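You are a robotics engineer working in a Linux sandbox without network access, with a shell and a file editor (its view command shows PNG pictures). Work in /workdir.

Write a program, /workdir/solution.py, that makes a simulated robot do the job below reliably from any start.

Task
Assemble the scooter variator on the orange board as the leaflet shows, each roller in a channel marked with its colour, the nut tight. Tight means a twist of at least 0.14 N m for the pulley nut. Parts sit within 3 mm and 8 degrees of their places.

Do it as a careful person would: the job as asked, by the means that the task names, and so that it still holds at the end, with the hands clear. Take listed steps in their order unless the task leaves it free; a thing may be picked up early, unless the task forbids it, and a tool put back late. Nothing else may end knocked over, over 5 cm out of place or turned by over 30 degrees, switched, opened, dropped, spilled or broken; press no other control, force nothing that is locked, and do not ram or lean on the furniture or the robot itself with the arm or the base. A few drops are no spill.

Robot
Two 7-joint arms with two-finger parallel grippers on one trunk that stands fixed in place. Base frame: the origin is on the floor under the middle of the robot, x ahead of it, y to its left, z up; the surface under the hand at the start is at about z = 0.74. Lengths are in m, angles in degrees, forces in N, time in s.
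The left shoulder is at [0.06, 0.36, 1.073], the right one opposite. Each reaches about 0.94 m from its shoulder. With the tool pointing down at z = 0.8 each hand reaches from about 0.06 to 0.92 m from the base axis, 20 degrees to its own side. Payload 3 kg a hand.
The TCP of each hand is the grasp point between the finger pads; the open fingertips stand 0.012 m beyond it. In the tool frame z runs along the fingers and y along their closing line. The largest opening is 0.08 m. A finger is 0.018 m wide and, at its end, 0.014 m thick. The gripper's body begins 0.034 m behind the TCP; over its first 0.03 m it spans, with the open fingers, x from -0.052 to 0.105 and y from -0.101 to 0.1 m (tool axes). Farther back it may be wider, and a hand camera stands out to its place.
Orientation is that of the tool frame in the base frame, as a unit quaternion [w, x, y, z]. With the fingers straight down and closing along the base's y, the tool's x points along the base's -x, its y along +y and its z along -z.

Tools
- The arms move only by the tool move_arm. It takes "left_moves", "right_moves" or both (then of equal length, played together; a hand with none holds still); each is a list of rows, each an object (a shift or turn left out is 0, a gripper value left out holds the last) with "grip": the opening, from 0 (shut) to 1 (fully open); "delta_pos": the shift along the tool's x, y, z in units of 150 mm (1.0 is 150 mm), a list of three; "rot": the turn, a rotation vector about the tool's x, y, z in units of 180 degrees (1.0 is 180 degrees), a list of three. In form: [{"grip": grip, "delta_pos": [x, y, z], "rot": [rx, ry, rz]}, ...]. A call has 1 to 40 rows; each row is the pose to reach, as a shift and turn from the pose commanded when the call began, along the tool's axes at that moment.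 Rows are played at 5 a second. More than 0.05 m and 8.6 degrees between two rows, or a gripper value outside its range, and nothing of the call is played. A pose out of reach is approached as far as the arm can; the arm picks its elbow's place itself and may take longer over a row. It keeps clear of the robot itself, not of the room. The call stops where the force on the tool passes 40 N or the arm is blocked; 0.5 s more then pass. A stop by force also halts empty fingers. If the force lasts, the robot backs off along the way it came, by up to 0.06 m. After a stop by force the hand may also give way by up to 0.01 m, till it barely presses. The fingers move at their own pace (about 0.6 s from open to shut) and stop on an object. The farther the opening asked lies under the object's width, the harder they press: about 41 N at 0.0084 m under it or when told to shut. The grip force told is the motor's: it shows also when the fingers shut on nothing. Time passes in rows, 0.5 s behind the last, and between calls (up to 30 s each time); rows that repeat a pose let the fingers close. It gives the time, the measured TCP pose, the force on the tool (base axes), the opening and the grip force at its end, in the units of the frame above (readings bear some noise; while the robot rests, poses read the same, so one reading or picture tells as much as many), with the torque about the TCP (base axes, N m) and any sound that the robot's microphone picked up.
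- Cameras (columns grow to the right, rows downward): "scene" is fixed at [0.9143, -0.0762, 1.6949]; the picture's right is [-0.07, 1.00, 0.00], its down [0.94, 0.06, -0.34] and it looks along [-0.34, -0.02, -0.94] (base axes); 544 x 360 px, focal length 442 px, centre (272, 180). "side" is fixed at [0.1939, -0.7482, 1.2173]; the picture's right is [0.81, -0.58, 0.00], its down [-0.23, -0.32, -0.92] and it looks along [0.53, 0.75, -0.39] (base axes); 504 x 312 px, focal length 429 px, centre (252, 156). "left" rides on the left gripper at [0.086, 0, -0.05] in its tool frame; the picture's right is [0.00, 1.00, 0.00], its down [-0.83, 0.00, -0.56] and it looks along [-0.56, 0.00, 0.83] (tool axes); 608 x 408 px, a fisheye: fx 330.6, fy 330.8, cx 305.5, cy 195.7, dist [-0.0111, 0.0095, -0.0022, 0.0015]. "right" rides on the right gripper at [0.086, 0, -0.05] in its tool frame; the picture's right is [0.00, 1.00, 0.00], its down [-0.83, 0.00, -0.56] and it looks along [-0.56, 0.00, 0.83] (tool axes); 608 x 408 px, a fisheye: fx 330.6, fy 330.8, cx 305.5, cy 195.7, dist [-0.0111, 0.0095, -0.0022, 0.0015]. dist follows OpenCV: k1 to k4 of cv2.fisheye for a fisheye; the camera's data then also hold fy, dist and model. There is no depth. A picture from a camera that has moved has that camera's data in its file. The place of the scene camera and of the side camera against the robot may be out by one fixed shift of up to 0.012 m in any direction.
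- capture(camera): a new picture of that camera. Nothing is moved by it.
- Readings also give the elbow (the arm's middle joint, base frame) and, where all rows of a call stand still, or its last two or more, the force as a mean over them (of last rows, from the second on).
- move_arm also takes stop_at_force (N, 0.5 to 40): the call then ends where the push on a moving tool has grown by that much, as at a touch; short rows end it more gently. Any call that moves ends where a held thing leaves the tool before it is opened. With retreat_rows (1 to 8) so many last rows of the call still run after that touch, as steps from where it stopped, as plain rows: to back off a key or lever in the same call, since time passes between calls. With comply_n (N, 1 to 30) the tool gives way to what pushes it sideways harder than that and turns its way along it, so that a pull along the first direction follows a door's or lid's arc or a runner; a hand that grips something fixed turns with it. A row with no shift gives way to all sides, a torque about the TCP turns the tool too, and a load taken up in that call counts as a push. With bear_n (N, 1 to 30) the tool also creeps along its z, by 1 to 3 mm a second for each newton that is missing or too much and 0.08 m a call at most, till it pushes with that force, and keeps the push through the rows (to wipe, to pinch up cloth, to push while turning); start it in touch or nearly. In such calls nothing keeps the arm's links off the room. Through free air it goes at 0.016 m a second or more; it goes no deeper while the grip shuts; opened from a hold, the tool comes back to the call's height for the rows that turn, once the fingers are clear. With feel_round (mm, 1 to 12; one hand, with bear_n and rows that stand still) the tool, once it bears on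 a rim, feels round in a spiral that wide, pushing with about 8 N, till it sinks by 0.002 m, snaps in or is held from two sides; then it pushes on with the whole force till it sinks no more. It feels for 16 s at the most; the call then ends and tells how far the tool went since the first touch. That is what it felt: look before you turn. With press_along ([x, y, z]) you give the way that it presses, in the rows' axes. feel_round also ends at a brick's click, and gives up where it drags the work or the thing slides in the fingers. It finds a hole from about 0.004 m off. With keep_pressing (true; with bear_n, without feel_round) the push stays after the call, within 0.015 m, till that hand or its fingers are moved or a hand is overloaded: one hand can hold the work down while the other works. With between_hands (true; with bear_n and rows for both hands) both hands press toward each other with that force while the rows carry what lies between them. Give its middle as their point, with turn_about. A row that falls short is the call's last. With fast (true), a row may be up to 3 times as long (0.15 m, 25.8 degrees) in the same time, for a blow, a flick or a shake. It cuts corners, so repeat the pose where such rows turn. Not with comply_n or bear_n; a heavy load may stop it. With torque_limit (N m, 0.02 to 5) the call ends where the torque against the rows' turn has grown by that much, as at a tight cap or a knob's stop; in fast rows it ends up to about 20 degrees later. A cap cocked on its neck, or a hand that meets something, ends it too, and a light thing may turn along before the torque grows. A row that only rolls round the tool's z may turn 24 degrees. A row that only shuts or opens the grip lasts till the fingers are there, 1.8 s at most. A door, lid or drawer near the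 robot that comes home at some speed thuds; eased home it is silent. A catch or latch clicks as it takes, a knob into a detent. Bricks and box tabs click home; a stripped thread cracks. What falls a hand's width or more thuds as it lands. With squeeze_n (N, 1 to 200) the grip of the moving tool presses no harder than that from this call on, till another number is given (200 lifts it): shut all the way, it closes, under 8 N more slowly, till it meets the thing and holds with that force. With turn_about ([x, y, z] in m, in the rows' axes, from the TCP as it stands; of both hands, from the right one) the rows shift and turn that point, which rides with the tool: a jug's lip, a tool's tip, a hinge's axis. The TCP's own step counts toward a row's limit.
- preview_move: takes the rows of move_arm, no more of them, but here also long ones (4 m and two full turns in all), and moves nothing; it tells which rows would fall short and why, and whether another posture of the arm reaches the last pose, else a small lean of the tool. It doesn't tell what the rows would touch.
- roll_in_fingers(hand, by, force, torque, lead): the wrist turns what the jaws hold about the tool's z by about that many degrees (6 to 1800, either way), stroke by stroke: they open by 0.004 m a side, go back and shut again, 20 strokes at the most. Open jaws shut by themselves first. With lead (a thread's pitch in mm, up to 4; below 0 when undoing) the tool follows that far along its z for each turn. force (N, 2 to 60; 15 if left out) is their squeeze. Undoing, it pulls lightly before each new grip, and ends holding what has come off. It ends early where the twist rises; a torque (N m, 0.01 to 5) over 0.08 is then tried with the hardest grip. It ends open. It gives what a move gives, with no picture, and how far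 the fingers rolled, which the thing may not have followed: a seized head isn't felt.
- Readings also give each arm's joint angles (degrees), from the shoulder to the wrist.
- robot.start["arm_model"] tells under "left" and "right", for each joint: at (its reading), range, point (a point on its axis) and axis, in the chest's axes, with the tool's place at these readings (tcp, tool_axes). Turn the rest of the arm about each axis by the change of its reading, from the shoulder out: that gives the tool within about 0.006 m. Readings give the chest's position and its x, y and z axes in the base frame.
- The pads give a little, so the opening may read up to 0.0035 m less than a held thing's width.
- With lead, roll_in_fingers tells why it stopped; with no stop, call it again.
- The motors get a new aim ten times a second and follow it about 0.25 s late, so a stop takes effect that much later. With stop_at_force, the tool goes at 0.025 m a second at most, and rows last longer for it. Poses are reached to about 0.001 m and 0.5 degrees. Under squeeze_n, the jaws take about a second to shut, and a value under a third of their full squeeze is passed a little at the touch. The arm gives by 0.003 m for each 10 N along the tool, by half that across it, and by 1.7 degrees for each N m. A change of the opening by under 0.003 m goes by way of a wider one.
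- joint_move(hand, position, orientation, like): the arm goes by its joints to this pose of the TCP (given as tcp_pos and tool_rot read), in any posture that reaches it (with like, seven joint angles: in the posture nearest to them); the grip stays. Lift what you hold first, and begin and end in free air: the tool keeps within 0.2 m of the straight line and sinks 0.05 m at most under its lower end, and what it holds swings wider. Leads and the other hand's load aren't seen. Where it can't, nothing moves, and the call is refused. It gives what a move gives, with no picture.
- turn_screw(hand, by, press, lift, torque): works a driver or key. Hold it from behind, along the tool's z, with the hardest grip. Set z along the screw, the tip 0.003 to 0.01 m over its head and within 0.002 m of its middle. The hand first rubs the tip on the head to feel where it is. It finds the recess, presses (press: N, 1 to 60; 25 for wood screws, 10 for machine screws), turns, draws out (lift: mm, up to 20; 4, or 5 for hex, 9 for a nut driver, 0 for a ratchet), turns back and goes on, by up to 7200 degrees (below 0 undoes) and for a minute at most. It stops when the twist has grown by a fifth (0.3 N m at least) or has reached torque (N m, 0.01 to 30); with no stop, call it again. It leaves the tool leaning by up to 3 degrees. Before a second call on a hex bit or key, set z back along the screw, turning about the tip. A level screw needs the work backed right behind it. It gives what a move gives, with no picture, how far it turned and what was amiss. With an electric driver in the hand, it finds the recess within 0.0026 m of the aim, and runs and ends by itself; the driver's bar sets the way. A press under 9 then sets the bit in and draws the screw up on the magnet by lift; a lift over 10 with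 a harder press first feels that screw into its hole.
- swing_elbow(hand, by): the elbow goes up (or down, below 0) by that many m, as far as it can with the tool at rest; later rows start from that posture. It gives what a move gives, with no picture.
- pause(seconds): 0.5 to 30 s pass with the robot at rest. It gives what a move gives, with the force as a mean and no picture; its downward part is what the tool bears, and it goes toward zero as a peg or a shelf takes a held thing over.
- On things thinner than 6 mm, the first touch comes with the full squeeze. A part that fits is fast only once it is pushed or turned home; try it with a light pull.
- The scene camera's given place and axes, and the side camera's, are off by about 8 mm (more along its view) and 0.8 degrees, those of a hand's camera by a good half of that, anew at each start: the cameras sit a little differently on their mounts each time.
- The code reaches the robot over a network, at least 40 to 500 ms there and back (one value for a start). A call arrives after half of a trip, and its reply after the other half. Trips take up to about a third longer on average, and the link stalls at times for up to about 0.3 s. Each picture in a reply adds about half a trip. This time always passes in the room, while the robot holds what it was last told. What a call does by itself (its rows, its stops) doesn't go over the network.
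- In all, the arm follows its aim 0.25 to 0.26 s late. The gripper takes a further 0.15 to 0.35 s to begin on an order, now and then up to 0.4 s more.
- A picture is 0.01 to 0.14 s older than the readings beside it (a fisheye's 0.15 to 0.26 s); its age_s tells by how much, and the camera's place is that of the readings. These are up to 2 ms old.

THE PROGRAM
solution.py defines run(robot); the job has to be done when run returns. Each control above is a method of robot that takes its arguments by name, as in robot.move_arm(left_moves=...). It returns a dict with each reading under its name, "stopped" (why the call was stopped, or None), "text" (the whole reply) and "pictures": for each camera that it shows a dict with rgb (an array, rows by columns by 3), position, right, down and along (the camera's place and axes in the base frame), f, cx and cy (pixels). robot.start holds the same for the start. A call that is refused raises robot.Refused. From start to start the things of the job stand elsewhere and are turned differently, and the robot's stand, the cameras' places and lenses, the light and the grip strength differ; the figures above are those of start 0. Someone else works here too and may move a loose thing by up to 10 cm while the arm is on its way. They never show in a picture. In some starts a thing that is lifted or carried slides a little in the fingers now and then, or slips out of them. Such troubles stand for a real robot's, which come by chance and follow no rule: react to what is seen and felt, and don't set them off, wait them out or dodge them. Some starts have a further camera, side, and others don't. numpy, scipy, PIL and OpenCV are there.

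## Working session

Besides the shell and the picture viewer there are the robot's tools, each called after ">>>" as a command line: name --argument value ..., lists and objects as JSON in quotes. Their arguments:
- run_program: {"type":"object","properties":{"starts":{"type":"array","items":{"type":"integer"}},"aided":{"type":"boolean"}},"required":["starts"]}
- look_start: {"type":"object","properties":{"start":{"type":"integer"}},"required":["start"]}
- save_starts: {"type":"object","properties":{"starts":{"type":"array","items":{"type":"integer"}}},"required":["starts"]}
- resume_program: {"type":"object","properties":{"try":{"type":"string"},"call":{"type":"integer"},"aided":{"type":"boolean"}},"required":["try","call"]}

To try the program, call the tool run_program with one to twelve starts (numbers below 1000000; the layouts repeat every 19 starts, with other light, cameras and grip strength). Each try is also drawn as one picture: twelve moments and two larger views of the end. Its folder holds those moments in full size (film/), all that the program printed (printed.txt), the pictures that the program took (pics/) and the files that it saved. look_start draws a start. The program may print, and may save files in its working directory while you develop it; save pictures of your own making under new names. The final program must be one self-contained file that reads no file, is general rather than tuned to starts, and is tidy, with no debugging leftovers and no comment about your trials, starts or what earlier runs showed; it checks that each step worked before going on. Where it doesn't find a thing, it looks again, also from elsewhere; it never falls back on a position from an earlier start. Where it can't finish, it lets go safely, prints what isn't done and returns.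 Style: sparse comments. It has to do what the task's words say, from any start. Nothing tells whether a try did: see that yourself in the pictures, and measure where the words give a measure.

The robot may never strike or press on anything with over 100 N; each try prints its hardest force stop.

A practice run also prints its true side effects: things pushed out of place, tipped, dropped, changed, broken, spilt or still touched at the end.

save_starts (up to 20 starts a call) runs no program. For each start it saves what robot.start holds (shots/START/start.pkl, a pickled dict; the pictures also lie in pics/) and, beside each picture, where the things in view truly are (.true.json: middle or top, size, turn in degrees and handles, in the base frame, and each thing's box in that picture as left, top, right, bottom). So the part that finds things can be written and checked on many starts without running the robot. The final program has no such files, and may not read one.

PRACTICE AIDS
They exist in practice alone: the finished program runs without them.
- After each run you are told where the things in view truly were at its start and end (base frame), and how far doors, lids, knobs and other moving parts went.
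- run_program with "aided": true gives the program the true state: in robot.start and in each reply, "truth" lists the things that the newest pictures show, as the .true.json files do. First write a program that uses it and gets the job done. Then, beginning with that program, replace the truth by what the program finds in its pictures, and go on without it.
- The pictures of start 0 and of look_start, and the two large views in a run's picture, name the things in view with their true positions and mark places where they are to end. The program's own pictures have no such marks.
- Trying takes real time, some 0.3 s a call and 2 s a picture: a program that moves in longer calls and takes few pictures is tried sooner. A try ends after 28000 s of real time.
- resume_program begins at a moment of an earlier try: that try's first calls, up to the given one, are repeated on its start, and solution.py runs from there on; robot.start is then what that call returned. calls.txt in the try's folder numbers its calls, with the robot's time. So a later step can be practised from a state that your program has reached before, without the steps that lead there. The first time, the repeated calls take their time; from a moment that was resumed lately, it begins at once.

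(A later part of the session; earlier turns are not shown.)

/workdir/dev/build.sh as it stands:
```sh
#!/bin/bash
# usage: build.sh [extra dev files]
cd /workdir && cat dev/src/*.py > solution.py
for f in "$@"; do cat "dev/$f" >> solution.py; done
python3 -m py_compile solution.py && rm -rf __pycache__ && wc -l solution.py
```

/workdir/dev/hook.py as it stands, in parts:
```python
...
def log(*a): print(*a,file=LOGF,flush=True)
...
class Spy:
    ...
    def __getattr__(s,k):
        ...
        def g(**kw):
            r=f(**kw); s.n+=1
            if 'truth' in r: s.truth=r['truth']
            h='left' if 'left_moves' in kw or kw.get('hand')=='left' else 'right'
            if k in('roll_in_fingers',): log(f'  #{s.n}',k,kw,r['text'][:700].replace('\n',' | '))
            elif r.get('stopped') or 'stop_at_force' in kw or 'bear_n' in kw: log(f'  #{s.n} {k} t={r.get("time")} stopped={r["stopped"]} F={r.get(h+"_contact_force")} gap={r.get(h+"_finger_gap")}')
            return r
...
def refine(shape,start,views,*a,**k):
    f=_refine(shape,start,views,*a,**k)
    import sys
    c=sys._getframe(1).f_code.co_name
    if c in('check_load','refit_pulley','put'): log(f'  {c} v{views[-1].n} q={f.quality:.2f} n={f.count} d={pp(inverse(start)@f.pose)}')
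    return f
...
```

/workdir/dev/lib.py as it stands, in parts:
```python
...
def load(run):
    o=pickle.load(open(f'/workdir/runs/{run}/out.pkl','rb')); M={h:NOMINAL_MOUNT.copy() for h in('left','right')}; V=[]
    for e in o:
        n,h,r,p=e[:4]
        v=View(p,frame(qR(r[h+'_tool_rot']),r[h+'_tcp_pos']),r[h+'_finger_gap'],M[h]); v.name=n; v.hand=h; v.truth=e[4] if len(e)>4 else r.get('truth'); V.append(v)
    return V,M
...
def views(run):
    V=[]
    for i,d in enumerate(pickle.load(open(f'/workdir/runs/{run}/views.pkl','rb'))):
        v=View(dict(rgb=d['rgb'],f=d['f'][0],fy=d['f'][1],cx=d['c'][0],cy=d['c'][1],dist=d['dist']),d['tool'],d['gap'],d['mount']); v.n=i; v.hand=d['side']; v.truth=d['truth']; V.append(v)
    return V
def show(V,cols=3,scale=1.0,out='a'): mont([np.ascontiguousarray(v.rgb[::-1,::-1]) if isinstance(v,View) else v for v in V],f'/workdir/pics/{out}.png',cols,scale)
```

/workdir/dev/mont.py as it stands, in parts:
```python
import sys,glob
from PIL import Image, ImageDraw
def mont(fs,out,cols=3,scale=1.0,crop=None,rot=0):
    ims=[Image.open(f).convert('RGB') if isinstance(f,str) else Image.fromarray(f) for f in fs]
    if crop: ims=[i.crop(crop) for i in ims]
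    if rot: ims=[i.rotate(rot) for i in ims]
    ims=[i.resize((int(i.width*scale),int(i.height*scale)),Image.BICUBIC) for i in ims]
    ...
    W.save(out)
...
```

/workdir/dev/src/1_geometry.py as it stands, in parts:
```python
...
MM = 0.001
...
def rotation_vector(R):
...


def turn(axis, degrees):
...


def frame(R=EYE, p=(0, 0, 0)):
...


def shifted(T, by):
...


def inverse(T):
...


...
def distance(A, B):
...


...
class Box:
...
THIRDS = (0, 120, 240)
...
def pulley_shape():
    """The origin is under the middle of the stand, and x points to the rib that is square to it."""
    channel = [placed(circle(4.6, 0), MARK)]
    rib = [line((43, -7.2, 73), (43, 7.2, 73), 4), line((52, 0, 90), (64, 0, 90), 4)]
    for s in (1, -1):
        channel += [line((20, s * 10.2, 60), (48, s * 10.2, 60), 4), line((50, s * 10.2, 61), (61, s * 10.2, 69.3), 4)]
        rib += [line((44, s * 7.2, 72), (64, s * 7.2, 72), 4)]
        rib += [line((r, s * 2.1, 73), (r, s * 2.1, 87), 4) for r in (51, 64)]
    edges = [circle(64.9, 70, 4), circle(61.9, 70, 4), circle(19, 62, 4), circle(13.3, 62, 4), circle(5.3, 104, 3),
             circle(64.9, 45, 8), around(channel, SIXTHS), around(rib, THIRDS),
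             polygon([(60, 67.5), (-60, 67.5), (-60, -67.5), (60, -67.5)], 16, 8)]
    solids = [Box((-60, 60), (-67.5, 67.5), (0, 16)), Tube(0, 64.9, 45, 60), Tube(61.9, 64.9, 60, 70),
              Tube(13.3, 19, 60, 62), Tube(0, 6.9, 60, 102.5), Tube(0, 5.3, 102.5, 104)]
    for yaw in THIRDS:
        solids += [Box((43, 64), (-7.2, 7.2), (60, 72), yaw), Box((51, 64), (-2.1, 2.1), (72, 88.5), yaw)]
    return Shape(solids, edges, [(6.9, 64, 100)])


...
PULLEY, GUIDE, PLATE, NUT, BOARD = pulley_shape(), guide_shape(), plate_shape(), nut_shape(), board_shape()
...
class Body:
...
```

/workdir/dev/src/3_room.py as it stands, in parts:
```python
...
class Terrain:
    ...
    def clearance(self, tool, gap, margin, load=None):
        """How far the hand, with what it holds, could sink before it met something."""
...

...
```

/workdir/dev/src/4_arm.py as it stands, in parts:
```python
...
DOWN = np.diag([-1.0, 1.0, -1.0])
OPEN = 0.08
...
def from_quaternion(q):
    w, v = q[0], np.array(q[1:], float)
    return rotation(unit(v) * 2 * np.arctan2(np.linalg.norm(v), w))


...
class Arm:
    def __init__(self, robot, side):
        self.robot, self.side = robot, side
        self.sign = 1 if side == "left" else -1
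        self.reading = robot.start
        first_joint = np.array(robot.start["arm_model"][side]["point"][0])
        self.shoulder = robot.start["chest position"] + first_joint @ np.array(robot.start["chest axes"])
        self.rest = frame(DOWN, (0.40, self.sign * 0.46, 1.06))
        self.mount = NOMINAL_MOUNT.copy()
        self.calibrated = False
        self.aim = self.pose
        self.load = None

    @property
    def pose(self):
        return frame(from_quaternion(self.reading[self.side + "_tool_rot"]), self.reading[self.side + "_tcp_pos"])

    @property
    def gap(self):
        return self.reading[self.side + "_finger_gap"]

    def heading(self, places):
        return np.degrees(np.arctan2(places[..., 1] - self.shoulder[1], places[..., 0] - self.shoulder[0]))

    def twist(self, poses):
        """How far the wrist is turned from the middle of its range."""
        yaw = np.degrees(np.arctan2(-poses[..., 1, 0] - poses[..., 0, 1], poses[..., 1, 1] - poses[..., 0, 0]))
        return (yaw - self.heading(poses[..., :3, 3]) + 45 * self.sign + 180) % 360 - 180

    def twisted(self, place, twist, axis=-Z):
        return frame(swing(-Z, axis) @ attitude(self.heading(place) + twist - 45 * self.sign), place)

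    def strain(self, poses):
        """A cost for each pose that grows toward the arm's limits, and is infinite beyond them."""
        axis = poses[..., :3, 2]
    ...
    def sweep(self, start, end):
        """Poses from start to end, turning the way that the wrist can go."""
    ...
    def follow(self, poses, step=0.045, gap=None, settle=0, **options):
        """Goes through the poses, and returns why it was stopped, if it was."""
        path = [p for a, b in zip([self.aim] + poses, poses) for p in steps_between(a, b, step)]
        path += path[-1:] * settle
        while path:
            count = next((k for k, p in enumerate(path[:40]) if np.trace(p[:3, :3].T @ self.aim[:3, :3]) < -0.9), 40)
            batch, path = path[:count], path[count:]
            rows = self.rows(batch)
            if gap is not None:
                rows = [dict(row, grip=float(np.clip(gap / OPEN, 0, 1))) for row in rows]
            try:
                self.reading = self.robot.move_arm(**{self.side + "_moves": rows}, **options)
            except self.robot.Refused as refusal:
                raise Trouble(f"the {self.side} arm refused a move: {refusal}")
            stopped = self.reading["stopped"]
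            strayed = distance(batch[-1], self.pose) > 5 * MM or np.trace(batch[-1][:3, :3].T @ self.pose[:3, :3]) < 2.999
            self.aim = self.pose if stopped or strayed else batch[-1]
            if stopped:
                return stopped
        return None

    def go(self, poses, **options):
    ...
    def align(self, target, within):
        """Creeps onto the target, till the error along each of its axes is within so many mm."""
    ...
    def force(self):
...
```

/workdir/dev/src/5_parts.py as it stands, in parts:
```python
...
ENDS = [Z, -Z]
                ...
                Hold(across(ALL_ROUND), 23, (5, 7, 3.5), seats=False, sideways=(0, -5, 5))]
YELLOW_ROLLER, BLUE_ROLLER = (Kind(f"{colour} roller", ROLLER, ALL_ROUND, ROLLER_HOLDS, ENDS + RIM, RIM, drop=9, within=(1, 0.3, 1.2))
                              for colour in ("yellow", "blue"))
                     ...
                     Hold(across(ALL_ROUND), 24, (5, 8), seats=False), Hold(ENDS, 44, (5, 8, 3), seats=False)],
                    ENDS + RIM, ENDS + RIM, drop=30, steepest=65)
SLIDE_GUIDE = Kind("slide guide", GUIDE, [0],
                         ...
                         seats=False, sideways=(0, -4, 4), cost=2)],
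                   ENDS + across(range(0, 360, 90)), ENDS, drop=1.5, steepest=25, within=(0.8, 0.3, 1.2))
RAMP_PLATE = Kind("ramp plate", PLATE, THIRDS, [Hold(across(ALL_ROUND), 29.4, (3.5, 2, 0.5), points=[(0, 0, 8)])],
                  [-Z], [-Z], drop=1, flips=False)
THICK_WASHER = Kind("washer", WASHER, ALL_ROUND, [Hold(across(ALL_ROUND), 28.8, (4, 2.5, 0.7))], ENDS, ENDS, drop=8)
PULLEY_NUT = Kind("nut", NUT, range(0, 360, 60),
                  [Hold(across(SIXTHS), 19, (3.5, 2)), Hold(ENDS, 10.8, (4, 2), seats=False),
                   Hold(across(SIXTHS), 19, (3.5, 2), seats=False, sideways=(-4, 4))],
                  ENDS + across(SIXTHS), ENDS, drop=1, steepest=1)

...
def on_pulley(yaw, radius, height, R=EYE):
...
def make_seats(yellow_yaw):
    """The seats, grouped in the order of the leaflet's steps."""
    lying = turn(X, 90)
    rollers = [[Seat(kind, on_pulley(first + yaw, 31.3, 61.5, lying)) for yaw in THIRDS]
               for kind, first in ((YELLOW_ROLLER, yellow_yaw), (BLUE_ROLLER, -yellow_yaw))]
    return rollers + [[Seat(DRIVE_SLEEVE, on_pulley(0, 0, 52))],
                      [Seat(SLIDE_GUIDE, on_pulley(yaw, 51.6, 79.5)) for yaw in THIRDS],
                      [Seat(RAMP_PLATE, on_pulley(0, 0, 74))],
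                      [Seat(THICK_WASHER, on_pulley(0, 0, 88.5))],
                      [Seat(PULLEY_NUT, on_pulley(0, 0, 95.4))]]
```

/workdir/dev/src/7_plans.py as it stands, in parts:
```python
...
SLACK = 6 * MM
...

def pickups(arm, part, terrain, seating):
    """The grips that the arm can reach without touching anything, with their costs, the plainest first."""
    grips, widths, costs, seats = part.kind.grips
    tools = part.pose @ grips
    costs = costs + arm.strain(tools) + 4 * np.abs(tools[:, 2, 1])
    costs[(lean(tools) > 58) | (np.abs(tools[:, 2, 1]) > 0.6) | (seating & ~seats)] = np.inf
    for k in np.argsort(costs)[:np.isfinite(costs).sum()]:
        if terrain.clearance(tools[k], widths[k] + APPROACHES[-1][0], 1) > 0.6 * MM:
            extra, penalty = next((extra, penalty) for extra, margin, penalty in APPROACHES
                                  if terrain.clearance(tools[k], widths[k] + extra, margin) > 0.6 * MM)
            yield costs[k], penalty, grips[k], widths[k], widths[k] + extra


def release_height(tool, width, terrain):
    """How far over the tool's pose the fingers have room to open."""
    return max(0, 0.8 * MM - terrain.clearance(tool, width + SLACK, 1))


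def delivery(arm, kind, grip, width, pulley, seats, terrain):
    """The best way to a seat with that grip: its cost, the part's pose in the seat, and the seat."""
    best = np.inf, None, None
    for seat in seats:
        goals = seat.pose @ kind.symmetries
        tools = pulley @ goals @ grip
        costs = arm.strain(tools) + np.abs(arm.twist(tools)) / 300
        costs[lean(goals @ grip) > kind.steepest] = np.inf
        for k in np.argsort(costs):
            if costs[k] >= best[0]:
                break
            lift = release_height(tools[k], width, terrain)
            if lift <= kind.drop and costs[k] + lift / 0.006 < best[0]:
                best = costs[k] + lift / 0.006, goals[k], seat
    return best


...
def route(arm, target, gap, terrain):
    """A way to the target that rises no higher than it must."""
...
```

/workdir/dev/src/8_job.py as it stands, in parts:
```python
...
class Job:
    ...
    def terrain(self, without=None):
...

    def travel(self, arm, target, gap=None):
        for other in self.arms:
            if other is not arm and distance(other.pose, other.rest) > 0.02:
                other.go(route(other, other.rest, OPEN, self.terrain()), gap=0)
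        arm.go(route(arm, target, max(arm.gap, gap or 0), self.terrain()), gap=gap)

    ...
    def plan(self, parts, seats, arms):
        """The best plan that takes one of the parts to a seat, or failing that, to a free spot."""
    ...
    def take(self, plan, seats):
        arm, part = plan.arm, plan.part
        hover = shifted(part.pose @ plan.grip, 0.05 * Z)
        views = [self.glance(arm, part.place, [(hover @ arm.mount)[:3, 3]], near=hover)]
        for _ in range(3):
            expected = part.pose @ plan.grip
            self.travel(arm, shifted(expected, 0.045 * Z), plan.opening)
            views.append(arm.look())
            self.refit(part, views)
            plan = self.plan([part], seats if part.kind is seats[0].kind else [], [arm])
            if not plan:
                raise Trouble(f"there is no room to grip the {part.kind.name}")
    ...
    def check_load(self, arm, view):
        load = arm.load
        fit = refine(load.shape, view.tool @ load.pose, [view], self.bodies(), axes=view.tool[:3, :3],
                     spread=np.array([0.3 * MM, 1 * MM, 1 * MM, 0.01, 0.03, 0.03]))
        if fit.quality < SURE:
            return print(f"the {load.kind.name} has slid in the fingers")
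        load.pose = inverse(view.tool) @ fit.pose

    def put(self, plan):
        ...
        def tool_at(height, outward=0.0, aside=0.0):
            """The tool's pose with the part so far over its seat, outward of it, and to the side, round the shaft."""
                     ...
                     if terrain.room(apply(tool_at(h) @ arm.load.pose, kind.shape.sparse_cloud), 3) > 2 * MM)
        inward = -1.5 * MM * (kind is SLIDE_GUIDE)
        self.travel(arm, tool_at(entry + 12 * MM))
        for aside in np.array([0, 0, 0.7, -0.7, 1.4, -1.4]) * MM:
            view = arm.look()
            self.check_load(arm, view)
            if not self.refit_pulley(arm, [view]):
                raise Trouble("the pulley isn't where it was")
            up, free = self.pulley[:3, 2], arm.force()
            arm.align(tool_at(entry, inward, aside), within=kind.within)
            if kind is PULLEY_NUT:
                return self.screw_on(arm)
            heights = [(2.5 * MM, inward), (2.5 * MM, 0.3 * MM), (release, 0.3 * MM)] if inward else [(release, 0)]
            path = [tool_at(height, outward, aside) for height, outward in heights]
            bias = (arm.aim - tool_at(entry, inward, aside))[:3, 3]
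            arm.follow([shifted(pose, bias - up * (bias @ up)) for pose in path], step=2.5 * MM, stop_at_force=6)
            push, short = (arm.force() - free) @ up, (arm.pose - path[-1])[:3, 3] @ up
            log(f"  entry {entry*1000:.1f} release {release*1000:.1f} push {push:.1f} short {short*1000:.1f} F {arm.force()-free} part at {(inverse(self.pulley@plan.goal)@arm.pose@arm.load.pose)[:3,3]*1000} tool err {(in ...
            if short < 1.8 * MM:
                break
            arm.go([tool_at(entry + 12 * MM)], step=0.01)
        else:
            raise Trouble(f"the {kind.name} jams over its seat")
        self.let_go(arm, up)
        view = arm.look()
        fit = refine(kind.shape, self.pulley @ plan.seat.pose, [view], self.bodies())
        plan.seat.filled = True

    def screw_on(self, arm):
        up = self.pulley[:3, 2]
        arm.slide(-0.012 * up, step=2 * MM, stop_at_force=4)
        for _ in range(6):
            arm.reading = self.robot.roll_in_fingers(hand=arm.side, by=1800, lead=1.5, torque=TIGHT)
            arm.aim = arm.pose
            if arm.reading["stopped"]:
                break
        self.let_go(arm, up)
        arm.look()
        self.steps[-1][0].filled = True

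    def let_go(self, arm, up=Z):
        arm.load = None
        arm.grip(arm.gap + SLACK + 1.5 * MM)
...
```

>>> resume_program --try "011_start1" --call 406 --aided true

```text
start 1: the program ran to its end; ended at 725 s after 3 calls; force stops 0; side effects: va guide1 is still touched; picture: runs/012_start1/film.png
truly, at the start (base frame, m): variator pulley middle [0.731, -0.062, 0.804], turned 47.0 degrees; yellow roller middle [0.611, 0.189, 0.763], turned -178.0 degrees; blue roller middle [0.681, 0.191, 0.763], turned -178.0 degrees; yellow roller middle [0.613, 0.131, 0.763], turned -178.0 degrees; blue roller middle [0.683, 0.134, 0.763], turned -178.0 degrees; yellow roller middle [0.615, 0.073, 0.763], turned -178.0 degrees; blue roller middle [0.685, 0.076, 0.763], turned -178.0 degrees; slide guide middle [0.51, 0.16, 0.747], turned 63.0 degrees; slide guide middle [0.66, 0.283, 0.747], turned 51.0 degrees; slide guide middle [0.649, 0.069, 0.759], turned 162.0 degrees; drive sleeve middle [0.588, -0.069, 0.774], turned -97.0 degrees; ramp plate middle [0.741, -0.227, 0.767], turned -88.0 degrees; thick washer middle [0.612, -0.246, 0.762], turned -88.0 degrees; pulley nut middle [0.543, -0.386, 0.745], turned -103.0 degrees; orange t-shirt middle [0.808, 0.348, 0.784]; orange job board middle [0.69, -0.053, 0.753], turned -88.0 degrees
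truly, at the end (base frame, m): variator pulley middle [0.731, -0.061, 0.804], turned 47.0 degrees; yellow roller middle [0.701, -0.054, 0.813], turned -13.0 degrees; blue roller middle [0.722, -0.031, 0.813], turned 107.0 degrees; yellow roller middle [0.752, -0.039, 0.814], turned 48.0 degrees; blue roller middle [0.711, -0.084, 0.814], turned -133.0 degrees; yellow roller middle [0.741, -0.092, 0.814], turned 107.0 degrees; blue roller middle [0.763, -0.068, 0.813], turned -13.0 degrees; slide guide middle [0.769, -0.096, 0.831], turned -44.0 degrees; slide guide middle [0.724, 0.024, 0.86], turned 73.0 degrees; slide guide middle [0.682, -0.077, 0.831], turned -163.0 degrees; drive sleeve middle [0.731, -0.062, 0.803], turned -52.0 degrees; ramp plate middle [0.741, -0.227, 0.767], turned -88.0 degrees; thick washer middle [0.612, -0.246, 0.762], turned -88.0 degrees; pulley nut middle [0.543, -0.386, 0.745], turned -103.0 degrees; orange job board middle [0.69, -0.053, 0.753], turned -88.0 degrees; variator leaflet middle [0.957, -0.004, 0.873], turned -88.0 degrees
741, -0.092, 0.814], 'size': [0.023, 0.023, 0.018], 'yaw': 107.0, 'tilt': 90, 'foot_top_z': [0.8, 0.827]}, {'name': 'blue roller', 'centre': [0.763, -0.068, 0.813], 'size': [0.023, 0.023, 0.018], 'yaw': -13.0, 'tilt': 90, 'foot_top_z': [0.797, 0.83]}, {'name': 'slide guide', 'centre': [0.769, -0.096, 0.831], 'size': [0.013, 0.015, 0.015], 'yaw': -44.0, 'tilt': 0, 'foot_top_z': [0.824, 0.839]}, {'name': 'slide guide', 'centre': [0.724, 0.024, 0.86], 'size': [0.013, 0.015, 0.015], 'yaw': 73.0, 'tilt': 1, 'foot_top_z': [0.852, 0.867]}, {'name': 'slide guide', 'centre': [0.682, -0.077, 0.831], 'size': [0.013, 0.015, 0.015], 'yaw': -163.0, 'tilt': 0, 'foot_top_z': [0.824, 0.839]}, {'name': 'drive sleeve',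 'centre': [0.731, -0.062, 0.803], 'size': [0.024, 0.024, 0.044], 'yaw': -52.0, 'tilt': 0, 'foot_top_z': [0.781, 0.825]}, {'name': 'ramp plate', 'centre': [0.741, -0.227, 0.767], 'size': [0.118, 0.117, 0.013], 'yaw': -88.0, 'tilt': 0, 'foot_top_z': [0.761, 0.774]}, {'name': 'thick washer', 'centre': [0.612, -0.246, 0.762], 'size': [0.029, 0.029, 0.003], 'yaw': -88.0, 'tilt': 0, 'foot_top_z': [0.761, 0.764]}, {'name': 'pulley nut', 'centre': [0.543, -0.386, 0.745], 'size': [0.022, 0.019, 0.011], 'yaw': -103.0, 'tilt': 0, 'foot_top_z': [0.74, 0.751]}, {'name': 'orange job board', 'centre': [0.69, -0.053, 0.753], 'size': [0.58, 0.27, 0.026], 'yaw': -88.0, 'tilt': 0, 'foot_top_z': [0.74, 0.766]}, {'name': 'variator leaflet', 'centre': [0.957, -0.004, 0.873], 'size': [0.42, 0.193, 0.265], 'yaw': -88.0, 'tilt': 0, 'foot_top_z': [0.74, 1.005]}]}
time: 724.6
left_tcp_pos: [0.7269, 0.0333, 0.8705]
left_tool_rot: [0.002, 0.806, 0.592, -0.003]
left_contact_force: [-0.7, 0.1, 0.2]
left_moment: [-0.01, -0.02, -0.02]
left_finger_gap: 0.0139
left_grasp_force: 33.6
left_joint angles: [163.5, -88.3, -91.6, 71.0, -87.4, 89.0, -53.0]
left_elbow: [0.3872, 0.3674, 1.0779]
left hand out of reach, approached as far as the arm can: row 1 (row 1: joint 1 at its end (1 is at the shoulder); short by 0.042 m and 0.0 degrees)
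right_tcp_pos: [0.4014, -0.46, 1.0593]
right_tool_rot: [0.003, 0.0, 1.0, -0.001]
right_contact_force: [0.9, 0.6, -0.1]
right_moment: [-0.01, -0.02, 0.0]
right_finger_gap: 0.0001
right_grasp_force: 19.1
right_joint angles: [125.0, 41.8, -144.4, 152.2, 25.4, 65.7, -37.7]
right_elbow: [0.0072, -0.1994, 1.3539]
left joints allow a turn about the tool's z of: [150.0, -170.0]
chest position: [-0.0, 0.0, 1.073]
chest axes: [[1.0, 0.0, 0.0], [0.0, 1.0, 0.0], [0.0, 0.0, 1.0]]
```

```bash
cd /workdir/dev && cat > run2.py <<'EOF'
def run(robot):
    r=robot.start
    robot.start=dict(r,arm_model=pickle.load(open('/workdir/shots/1/start.pkl','rb'))['arm_model'])
    L,R=Arm(robot,'left'),Arm(robot,'right')
    def J(a,n): print(n,a.side,a.reading['time'],a.reading[a.side+'_joint angles'],a.reading[a.side+'_elbow'],a.pose[:3,3],a.reading['stopped'])
    L.go([shifted(L.aim,np.array([-.1,.1,.15]))]); J(L,'up')
    L.reading=robot.swing_elbow(hand='left',by=0.4); J(L,'swing')
    for a in (L,R):
        try:
            a.reading=robot.joint_move(hand=a.side,position=[0.56,a.sign*.36,1.08],orientation=[0,0,1,0],like=[0,0,0,118,0,64,0]); J(a,'jm'); a.aim=a.pose
        except robot.Refused as e: print('refused',e)
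    a=L
    for p,tw in (((.4,.46,1.06),45),((.72,.1,.9),0),((.72,.1,.9),120),((.5,.1,.82),-100),((.72,-.05,.9),50),((.45,.3,.82),-100),((.72,-.05,.9),-50),((.4,.46,1.06),45),((.72,.1,.9),0)):
        a.go(a.sweep(a.aim,a.twisted(np.array(p),tw))); J(a,'go')
    a.reading=robot.swing_elbow(hand='left',by=0.4); J(L,'swing')
EOF
./build.sh hook.py run2.py
```

```text
1318 solution.py
```

>>> resume_program --try "011_start1" --call 406 --aided true

```text
start 1: the program ran to its end; ended at 784 s after 15 calls; force stops 0; side effects: va guide1 is still touched; picture: runs/013_start1/film.png
truly, at the start (base frame, m): variator pulley middle [0.731, -0.062, 0.804], turned 47.0 degrees; yellow roller middle [0.611, 0.189, 0.763], turned -178.0 degrees; blue roller middle [0.681, 0.191, 0.763], turned -178.0 degrees; yellow roller middle [0.613, 0.131, 0.763], turned -178.0 degrees; blue roller middle [0.683, 0.134, 0.763], turned -178.0 degrees; yellow roller middle [0.615, 0.073, 0.763], turned -178.0 degrees; blue roller middle [0.685, 0.076, 0.763], turned -178.0 degrees; slide guide middle [0.51, 0.16, 0.747], turned 63.0 degrees; slide guide middle [0.66, 0.283, 0.747], turned 51.0 degrees; slide guide middle [0.649, 0.069, 0.759], turned 162.0 degrees; drive sleeve middle [0.588, -0.069, 0.774], turned -97.0 degrees; ramp plate middle [0.741, -0.227, 0.767], turned -88.0 degrees; thick washer middle [0.612, -0.246, 0.762], turned -88.0 degrees; pulley nut middle [0.543, -0.386, 0.745], turned -103.0 degrees; orange t-shirt middle [0.808, 0.348, 0.784]; orange job board middle [0.69, -0.053, 0.753], turned -88.0 degrees
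truly, at the end (base frame, m): variator pulley middle [0.731, -0.061, 0.804], turned 47.0 degrees; yellow roller middle [0.701, -0.054, 0.813], turned -13.0 degrees; blue roller middle [0.722, -0.031, 0.813], turned 107.0 degrees; yellow roller middle [0.752, -0.039, 0.814], turned 48.0 degrees; blue roller middle [0.711, -0.084, 0.814], turned -133.0 degrees; yellow roller middle [0.741, -0.092, 0.814], turned 107.0 degrees; blue roller middle [0.763, -0.068, 0.813], turned -13.0 degrees; slide guide middle [0.769, -0.096, 0.831], turned -44.0 degrees; slide guide middle [0.723, 0.091, 0.889], turned 114.0 degrees; slide guide middle [0.682, -0.077, 0.831], turned -163.0 degrees; drive sleeve middle [0.731, -0.062, 0.803], turned -52.0 degrees; ramp plate middle [0.741, -0.227, 0.767], turned -88.0 degrees; thick washer middle [0.612, -0.246, 0.762], turned -88.0 degrees; pulley nut middle [0.543, -0.386, 0.745], turned -103.0 degrees; orange job board middle [0.69, -0.053, 0.753], turned -88.0 degrees; variator leaflet middle [0.957, -0.004, 0.873], turned -88.0 degrees
up left 723.7 [136.9, -76.6, -79.8, 102.7, -74.2, 96.5, -45.7] [0.3344, 0.5083, 1.1608] [0.63 0.13 1.02] None
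swing left 726.0 [150.8, -23.0, -123.6, 107.4, -21.5, 61.5, -71.7] [0.2359, 0.3787, 1.3463] [0.63 0.13 1.02] None
jm left 731.4 [1.8, -8.4, -1.7, 126.8, -0.4, 61.8, 0.3] [0.0955, 0.3612, 1.3984] [0.56 0.36 1.08] None
jm right 736.6 [1.7, -8.4, -1.6, 126.9, -0.4, 61.7, 0.4] [0.0981, -0.3611, 1.3981] [ 0.56 -0.36  1.08] None
go left 739.0 [-9.5, -34.2, -6.7, 153.3, -3.8, 60.8, 3.1] [-0.0487, 0.3517, 1.3791] [0.4  0.46 1.06] None
go left 743.5 [15.1, 39.2, 8.0, 87.1, -6.1, 53.8, -41.3] [0.3102, 0.2815, 1.2664] [0.72 0.1  0.9 ] None
go left 748.1 [31.4, 39.8, -12.5, 86.8, 9.9, 54.3, 69.3] [0.2953, 0.2376, 1.2637] [0.72 0.1  0.9 ] None
go left 756.5 [-1.0, 23.6, 28.8, 133.8, -24.4, 27.1, -127.6] [0.2563, 0.3239, 1.3346] [0.5  0.1  0.82] None
go left 762.8 [30.7, 54.9, 1.9, 58.6, -1.9, 66.2, 5.5] [0.3235, 0.2037, 1.1882] [ 0.72 -0.05  0.9 ] None
go left 768.3 [-13.2, 9.0, 19.5, 155.8, -11.2, 16.1, -136.3] [0.1877, 0.3633, 1.3721] [0.45 0.3  0.82] None
go left 772.5 [22.6, 56.4, 16.1, 57.7, -14.7, 67.5, -89.5] [0.335, 0.2176, 1.1809] [ 0.72 -0.05  0.9 ] None
go left 778.6 [-13.5, -34.8, -3.1, 154.0, -1.7, 60.6, 0.8] [-0.0511, 0.3397, 1.3802] [0.4  0.46 1.06] None
go left 783.1 [12.4, 39.3, 11.3, 87.7, -8.5, 53.8, -40.1] [0.3137, 0.2879, 1.2655] [0.72 0.1  0.9 ] None
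swing left 784.3 [12.4, 39.3, 11.3, 87.6, -8.5, 53.8, -40.1] [0.3158, 0.2896, 1.2663] [0.72 0.1  0.9 ] None
```

```bash
cd /workdir/dev
python3 - <<'EOF'
s=open('src/1_geometry.py').read()
s=s.replace("solids += [Box((43, 64), (-7.2, 7.2), (60, 72), yaw), Box((51, 64), (-2.1, 2.1), (72, 88.5), yaw)]",
"solids += [Box((43, 64), (-7.2, 7.2), (60, 71.5), yaw), Box((43, 44), (-7.2, 7.2), (71.5, 74.3), yaw),\n                   Box((51, 64), (-2.1, 2.1), (71.5, 89), yaw)]")
open('src/1_geometry.py','w').write(s)
s=open('src/4_arm.py').read()
s=s.replace("self.rest = frame(DOWN, (0.40, self.sign * 0.46, 1.06))","self.rest = frame(DOWN, (0.44, self.sign * 0.48, 1.07))")
s=s.replace('''            if stopped:
                return stopped
        return None
''','''            if stopped or strayed and not options:
                return stopped or "out of reach"
        return None
''')
s=s.replace('''    def heading(self, places):''','''    @property
    def cramped(self):
        """Whether the elbow has wandered far from its place over the arm."""
        return abs(self.reading[self.side + "_joint angles"][2]) > 35

    def straighten(self):
        try:
            self.reading = self.robot.joint_move(hand=self.side, position=self.rest[:3, 3].tolist(),
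                                                 orientation=[0, 0, 1, 0], like=[-17, -25, 0, 145, 0, 60, 0])
        except self.robot.Refused:
            self.reading = self.robot.swing_elbow(hand=self.side, by=0.3)
        self.aim = self.pose

    def heading(self, places):''')
open('src/4_arm.py','w').write(s)

s=open('src/5_parts.py').read()
s=s.replace("on_pulley(0, 0, 52)","on_pulley(0, 0, 51)").replace("51.6, 79.5)","51.6, 79)").replace("on_pulley(0, 0, 74)","on_pulley(0, 0, 73.3)").replace("on_pulley(0, 0, 88.5)","on_pulley(0, 0, 87.8)").replace("95.4)","94.7)")
s=s.replace("RIM, drop=9,","RIM, drop=9.2,").replace("drop=30,","drop=48,").replace("drop=1.5, steepest=25","drop=3, steepest=25").replace("[-Z], [-Z], drop=1,","[-Z], [-Z], drop=5,").replace("ENDS, ENDS, drop=8)","ENDS, ENDS, drop=9)").replace("drop=1, steepest=1","drop=2, steepest=1")
open('src/5_parts.py','w').write(s)

s=open('src/7_plans.py').read()
s=s.replace("return max(0, 0.8 * MM - terrain.clearance(tool, width + SLACK, 1))","return max(0, 0.5 * MM - min(terrain.clearance(tool, gap, 1) for gap in (width, width + SLACK)))")
s=s.replace("if lift <= kind.drop and","if lift < kind.drop - 0.7 * MM and")
s=s.replace('''def pickups(arm, part, terrain, seating):
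    """The grips that the arm can reach without touching anything, with their costs, the plainest first."""''','''def pickups(arm, part, terrain, seating):
    """The grips that the arm can reach without touching anything, with their costs, the plainest first."""''')
s=s.replace('''    costs = costs + arm.strain(tools) + 4 * np.abs(tools[:, 2, 1])
''','''    costs = costs + arm.strain(tools) + 4 * np.abs(tools[:, 2, 1])
    if distance(arm.aim, part.pose) < 0.09:
        costs += np.minimum(np.linalg.norm(tools[:, :3, :3] - arm.aim[:3, :3], axis=(1, 2)) * 3, 1.5)
''')
open('src/7_plans.py','w').write(s)

s=open('src/8_job.py').read()
s=s.replace('''    def travel(self, arm, target, gap=None):
        for other in self.arms:
            if other is not arm and distance(other.pose, other.rest) > 0.02:
                other.go(route(other, other.rest, OPEN, self.terrain()), gap=0)
''','''    def park(self, arm):
        arm.follow(route(arm, arm.rest, arm.gap, self.terrain()))
        if arm.cramped:
            arm.straighten()

    def travel(self, arm, target, gap=None):
        for other in self.arms:
            if other is not arm and distance(other.pose, other.rest) > 0.02:
                self.park(other)
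''')
s=s.replace('''        hover = shifted(part.pose @ plan.grip, 0.05 * Z)
''','''        if arm.cramped:
            self.park(arm)
        hover = shifted(part.pose @ plan.grip, 0.05 * Z)
''')
s=s.replace("np.array([0.3 * MM, 1 * MM, 1 * MM, 0.01, 0.03, 0.03])","np.array([0.2 * MM, 0.03 * MM, 1 * MM, 0.002, 0.02, 0.002])")
a=s.index("            up, free = self.pulley"); b=s.index("            arm.go([tool_at(entry + 12 * MM)], step=0.01)")
s=s[:a]+'''            up = self.pulley[:3, 2]
            arm.align(tool_at(entry, inward, aside), within=kind.within)
            if kind is PULLEY_NUT:
                return self.screw_on(arm)
            stages = [(3.5 * MM, inward), (3.5 * MM, 0.3 * MM)] if inward else []
            path = [tool_at(*stage, aside) for stage in stages + [(release - MM, 0.3 * MM * bool(inward))]]
            bias = (arm.aim - tool_at(entry, inward, aside))[:3, 3]
            arm.follow([shifted(pose, bias - up * (bias @ up)) for pose in path], step=2.5 * MM, stop_at_force=6)
            height = (arm.pose - tool_at(0))[:3, 3] @ up
            log(f"  entry {entry*1000:.1f} release {release*1000:.1f} height {height*1000:.1f} F {arm.force()} tool err {(inverse(path[-1])@arm.pose)[:3,3]*1000}")
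            if height < kind.drop:
                break
'''+s[b:]
open('src/8_job.py','w').write(s)
s=open('hook.py').read()
s=s.replace('''stopped={r["stopped"]}''','''stopped={str(r["stopped"])[:60]}''').replace("elif r.get('stopped') or 'stop_at_force' in kw or 'bear_n' in kw:","elif r.get('stopped') or 'bear_n' in kw or k=='joint_move':")
s=s.replace("            return r\n","            if 'out of reach' in r.get('text','') and k!='preview_move': log('  REACH',[l for l in r['text'].split('\\n') if 'reach' in l],r[h+'_joint angles'])\n            return r\n")
s=s.replace("r['text'][:700].replace('\\n',' | ')","[l for l in r['text'].split('\\n') if not any(w in l for w in('joint','elbow','chest','tool_rot',('right' if h=='left' else 'left')+'_'))],r['stopped'],[q for q in r if not q.startswith(('left_','right_'))]")
open('hook.py','w').write(s)
EOF
./build.sh hook.py run1.py
```

```text
1366 solution.py
```

>>> run_program --starts '[1,2]' --aided true

```text
start 1: the program ran to its end; ended at 713 s after 394 calls; force stops 1, the hardest at 40 N; side effects: va plate is still touched; picture: runs/014_start1/film.png
truly, at the start (base frame, m): variator pulley middle [0.731, -0.062, 0.804], turned 47.0 degrees; yellow roller middle [0.611, 0.189, 0.763], turned -178.0 degrees; blue roller middle [0.681, 0.191, 0.763], turned -178.0 degrees; yellow roller middle [0.613, 0.131, 0.763], turned -178.0 degrees; blue roller middle [0.683, 0.134, 0.763], turned -178.0 degrees; yellow roller middle [0.615, 0.073, 0.763], turned -178.0 degrees; blue roller middle [0.685, 0.076, 0.763], turned -178.0 degrees; slide guide middle [0.51, 0.16, 0.747], turned 63.0 degrees; slide guide middle [0.66, 0.283, 0.747], turned 51.0 degrees; slide guide middle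 [0.649, 0.069, 0.759], turned 162.0 degrees; drive sleeve middle [0.588, -0.069, 0.774], turned -97.0 degrees; ramp plate middle [0.741, -0.227, 0.767], turned -88.0 degrees; thick washer middle [0.612, -0.246, 0.762], turned -88.0 degrees; pulley nut middle [0.543, -0.386, 0.745], turned -103.0 degrees; orange t-shirt middle [0.808, 0.348, 0.784]; orange job board middle [0.69, -0.053, 0.753], turned -88.0 degrees
truly, at the end (base frame, m): variator pulley middle [0.731, -0.062, 0.804], turned 47.0 degrees; yellow roller middle [0.7, -0.055, 0.813], turned -13.0 degrees; blue roller middle [0.723, -0.033, 0.813], turned 107.0 degrees; yellow roller middle [0.752, -0.039, 0.814], turned 47.0 degrees; blue roller middle [0.71, -0.085, 0.814], turned 47.0 degrees; yellow roller middle [0.741, -0.092, 0.813], turned 107.0 degrees; blue roller middle [0.762, -0.069, 0.813], turned -13.0 degrees; slide guide middle [0.768, -0.097, 0.831], turned -43.0 degrees; slide guide middle [0.743, -0.012, 0.831], turned 77.0 degrees; slide guide middle [0.682, -0.077, 0.831], turned -163.0 degrees; drive sleeve middle [0.731, -0.062, 0.803], turned -39.0 degrees; ramp plate middle [0.731, -0.061, 0.877], turned -73.0 degrees; thick washer middle [0.612, -0.246, 0.762], turned -88.0 degrees; pulley nut middle [0.543, -0.386, 0.745], turned -103.0 degrees; orange job board middle [0.69, -0.053, 0.753], turned -88.0 degrees; variator leaflet middle [0.957, -0.004, 0.873], turned -88.0 degrees

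start 2: the program ran to its end; ended at 163 s after 96 calls; force stops 0; side effects: none; picture: runs/014_start2/film.png
truly, at the start (base frame, m): variator pulley middle [0.648, 0.056, 0.804], turned 137.0 degrees; yellow roller middle [0.56, 0.29, 0.763], turned -180.0 degrees; blue roller middle [0.63, 0.29, 0.763], turned -180.0 degrees; yellow roller middle [0.56, 0.232, 0.763], turned -180.0 degrees; blue roller middle [0.63, 0.232, 0.763], turned -180.0 degrees; yellow roller middle [0.56, 0.174, 0.763], turned -180.0 degrees; blue roller middle [0.63, 0.174, 0.763], turned -180.0 degrees; slide guide middle [0.532, 0.134, 0.759], turned 9.0 degrees; slide guide middle [0.538, 0.353, 0.747], turned 89.0 degrees; slide guide middle [0.673, 0.174, 0.759], turned -56.0 degrees; drive sleeve middle [0.453, 0.178, 0.762], turned 116.0 degrees; ramp plate middle [0.675, -0.13, 0.767], turned -90.0 degrees; thick washer middle [0.545, -0.145, 0.762], turned -90.0 degrees; pulley nut middle [0.592, -0.127, 0.757], turned -88.0 degrees; orange job board middle [0.63, 0.045, 0.753], turned -90.0 degrees; orange t-shirt middle [0.758, 0.448, 0.784]
truly, at the end (base frame, m): variator pulley middle [0.648, 0.056, 0.804], turned 137.0 degrees; yellow roller middle [0.625, 0.077, 0.813], turned 137.0 degrees; blue roller middle [0.63, 0.29, 0.763], turned -180.0 degrees; yellow roller middle [0.641, 0.025, 0.813], turned 76.0 degrees; blue roller middle [0.63, 0.232, 0.763], turned -180.0 degrees; yellow roller middle [0.56, 0.174, 0.763], turned -180.0 degrees; blue roller middle [0.63, 0.174, 0.763], turned -180.0 degrees; slide guide middle [0.532, 0.134, 0.759], turned 9.0 degrees; slide guide middle [0.538, 0.353, 0.747], turned 89.0 degrees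; slide guide middle [0.673, 0.174, 0.759], turned -56.0 degrees; drive sleeve middle [0.453, 0.178, 0.762], turned 116.0 degrees; ramp plate middle [0.675, -0.13, 0.767], turned -90.0 degrees; thick washer middle [0.545, -0.145, 0.762], turned -90.0 degrees; pulley nut middle [0.592, -0.127, 0.757], turned -88.0 degrees; orange job board middle [0.63, 0.045, 0.753], turned -90.0 degrees; spark plug carton middle [0.515, -0.48, 0.751], turned -90.0 degrees
truly, parts that move: green flat box left side turns from 90 (shut) to 0 (open) degrees: 0 at the start, 0 to 0 on the way, 0 at the end
```

```bash
cd /workdir && grep -hE "entry|joint_move|REACH|TROUBLE" runs/014_start1/log.txt | cut -c1-160; awk '/TAKE ramp/{f=1} f' runs/014_start1/log.txt | cut -c1-200 | head -16; echo; tail -22 runs/014_start2/log.txt | cut -c1-200
```

```text
  entry 12.4 release 6.9 height 6.4 F [ 0.1 -0.7 -0.4] tool err [ 0.47 -0.28 -0.6 ]
  entry 12.5 release 7.5 height 7.3 F [ 1.6  1.1 -0.1] tool err [ 0.3   0.3  -0.85]
  entry 12.3 release 7.8 height 7.4 F [0.2 0.9 0.9] tool err [ 1.23 -0.4  -0.57]
  entry 12.1 release 7.6 height 6.7 F [-1.8  1.3  0.8] tool err [ 0.25  0.26 -0.08]
  entry 12.1 release 7.6 height 6.4 F [ 0.  -0.2 -0.6] tool err [-1.18 -0.47  0.01]
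  entry 12.2 release 7.7 height 7.2 F [-0.8  0.   0.6] tool err [-0.47 -0.46 -0.48]
  #228 joint_move t=422.0 stopped=None F=[-0.6, -0.6, 0.2] gap=0.0599
  entry 77.3 release 11.3 height 10.0 F [-0.2  0.5  2.7] tool err [ 0.11 -0.65  0.24]
  entry 19.9 release 0.4 height 0.5 F [ 2.3 -2.1 -0.9] tool err [-0.31  0.54 -1.29]
  entry 20.0 release 0.0 height 1.3 F [0.4 1.2 0.1] tool err [ 0.58 -0.57 -2.37]
  entry 20.0 release 0.0 height 0.7 F [-1.   0.3  3.2] tool err [-0.43 -0.18 -1.61]
  entry 33.0 release 0.0 height 28.7 F [-0.9  0.9 -3.1] tool err [  0.48  -0.47 -29.34]
  entry 33.0 release 0.0 height 15.0 F [-0.4 -1.7 -2.5] tool err [ -0.21  -0.47 -16.3 ]
  entry 33.0 release 0.0 height 14.4 F [-0.7 -0.9 -1.4] tool err [  0.09  -0.2  -15.39]
  entry 33.0 release 0.0 height 14.0 F [ 1. -2. -2.] tool err [  0.3    0.42 -15.33]
  entry 33.0 release 0.0 height 14.5 F [ 0.4 -0.9 -3.7] tool err [  0.04  -0.62 -15.56]
  entry 33.0 release 0.0 height 14.2 F [-0.8 -0.1 -2.5] tool err [ -0.69  -0.19 -15.18]
TROUBLE the ramp plate jams over its seat
TAKE ramp plate #333 t=616.3,574.2
  identify ramp plate v53 q=0.74 n=389 at [ 740.81 -226.67  761.05] d=[-0.4  0.   0.5] r[ 0.3  0.1 -0. ]
  align 1 err [-0.14  0.26  0.08]
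  align 1 err [-0.31  0.35  0.05]
  right cost 0.1 width 29.4 open 43.4 gap 29.9 lean 0 seat=True goal [ 0.   0.  73.3] load [ 0.27  0.   16.55]
  check_load v54 q=0.63 n=163 d=[ 0.1 -0.1  0.2] r[-0.2 -0.  -0. ]
  refit_pulley v54 q=0.74 n=156 d=[-0.2 -0.4 -1.3] r[-0.3 -0.1  0. ]
  align 5 err [0.01 0.23 0.56]
  #355 move_arm t=656.8 stopped=stopped in row 5 (right hand): the force on the tool changed F=[0.0, 0.9, -3.1] gap=0.0299
  entry 33.0 release 0.0 height 28.7 F [-0.9  0.9 -3.1] tool err [  0.48  -0.47 -29.34]
  check_load v55 q=0.66 n=163 d=[ 0.  -0.1  0.1] r[-0.2 -0.  -0. ]
  refit_pulley v55 q=0.73 n=156 d=[-0.1 -0.  -0.4] r[-0.1 -0.1  0. ]
  align 1 err [0.1  0.28 0.6 ]
  #361 move_arm t=665.3 stopped=stopped in row 9 (right hand): the force on the tool changed F=[-0.7, 0.6, -2.3] gap=0.0299
  entry 33.0 release 0.0 height 15.0 F [-0.4 -1.7 -2.5] tool err [ -0.21  -0.47 -16.3 ]
  check_load v56 q=0.68 n=163 d=[ 0. -0.  0.] r[ 0.1  0.1 -0. ]

  align 6 err [-0.31  0.24  0.79]
  #83 move_arm t=143.7 stopped=stopped in row 3 (left hand): the force on the tool changed  F=[0.9, -0.6, 0.2] gap=0.017
  entry 12.4 release 6.9 height 5.7 F [-0.2  0.   0.7] tool err [ 0.37 -0.8   0.18]
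  put v15 q=0.86 n=27 d=[-0.8 -0.4 -0.8] r[ 1.2 -1.8 -0. ]
TAKE yellow roller #89 t=149.9,112.8
  identify yellow roller v17 q=0.60 n=119 at [560.13 174.05 763.52] d=[-0.1  0.5  0. ] r[ 3.3  1.1 -0. ]
  REACH ['left hand out of reach, approached as far as the arm can: row 2 (row 2: joint 6 at its end (1 is at the shoulder); short by 0.021 m and 0.0 degrees)'] [63.0, 37.0, -36.8, 147.8, 1.4, -33.0, 
TROUBLE the left arm was stopped: out of reach
^^^
  File "solution.py", line 1265, in fill
    plan = self.take(self.choose(seats), seats)
  File "solution.py", line 1320, in take
    p=_take(s,part,seats); a=p.arm
  File "solution.py", line 1169, in take
    arm.go([shifted(tool, 0.045 * Z), above], gap=plan.opening)
    ~~~~~~^^^^^^^^^^^^^^^^^^^^^^^^^^^^^^^^^^^^^^^^^^^^^^^^^^^^^
  File "solution.py", line 749, in go
    raise Trouble(f"the {self.side} arm was stopped: {stopped}")
<run_path>.Trouble: the left arm was stopped: out of reach

...................................................................................................
```

```bash
cd /workdir/dev && python3 - <<'EOF'
from lib import *
V=views('014_start1')
v=V[51]
P=frame(turn(Z,-43),(0.731,-0.062,0.752))
f=refine(PULLEY,P,[v]); P=f.pose; print(f.quality)
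G=[Body(GUIDE,P@on_pulley(a,51.6,79)) for a in THIRDS]
for n in (43,47,51):
  f=refine(PULLEY,P,[V[n]]); 
  for g in THIRDS:
    s=f.pose@on_pulley(g,51.6,79); r=refine(GUIDE,s,[V[n]],[Body(PULLEY,f.pose)],spread=np.array([.002,.002,.00005,.01,.01,.1])); print(n,g,round(r.quality,2),r.count,(inverse(s)@r.pose)[:3,3]*1000,np.degrees(rotation_vector((inverse(s)@r.pose)[:3,:3])))
show([V[51],V[56]],2,1.25)
EOF
grep -n "" ../runs/014_start1/calls.txt | sed -n '356,362p' | tr '\n' ' '
```

```text
0.5777113900508681
43 0 0.33 38 [-0.9  -0.07 -0.  ] [-0.04  0.01  3.72]
43 120 0.31 39 [-0.36  0.07  0.  ] [-0.02 -0.02 -4.24]
43 240 0.78 75 [-0.51 -0.21 -0.  ] [ 0.04  0.1  -0.27]
47 0 0.78 57 [ 0.43 -0.21  0.  ] [ 0.06  0.07 -0.4 ]
47 120 0.2 30 [-0.79  0.3   0.  ] [ 0.   -0.01 -0.08]
47 240 0.79 41 [0.13 0.26 0.  ] [-0.06 -0.15  0.74]
51 0 0.7 45 [ 0.56 -0.8   0.  ] [-0.02 -0.05  1.15]
51 120 0.79 74 [-0.5  -0.33  0.  ] [0.11 0.07 0.69]
51 240 0.84 41 [0.46 0.33 0.  ] [ 0.06 -0.08  0.2 ]
356:356 658.1 s pause 357:357 659.5 s move_arm 358:358 660.8 s pause 359:359 661.2 s capture 360:360 662.6 s move_arm 361:361 665.3 s move_arm 362:362 666.7 s pause 
```

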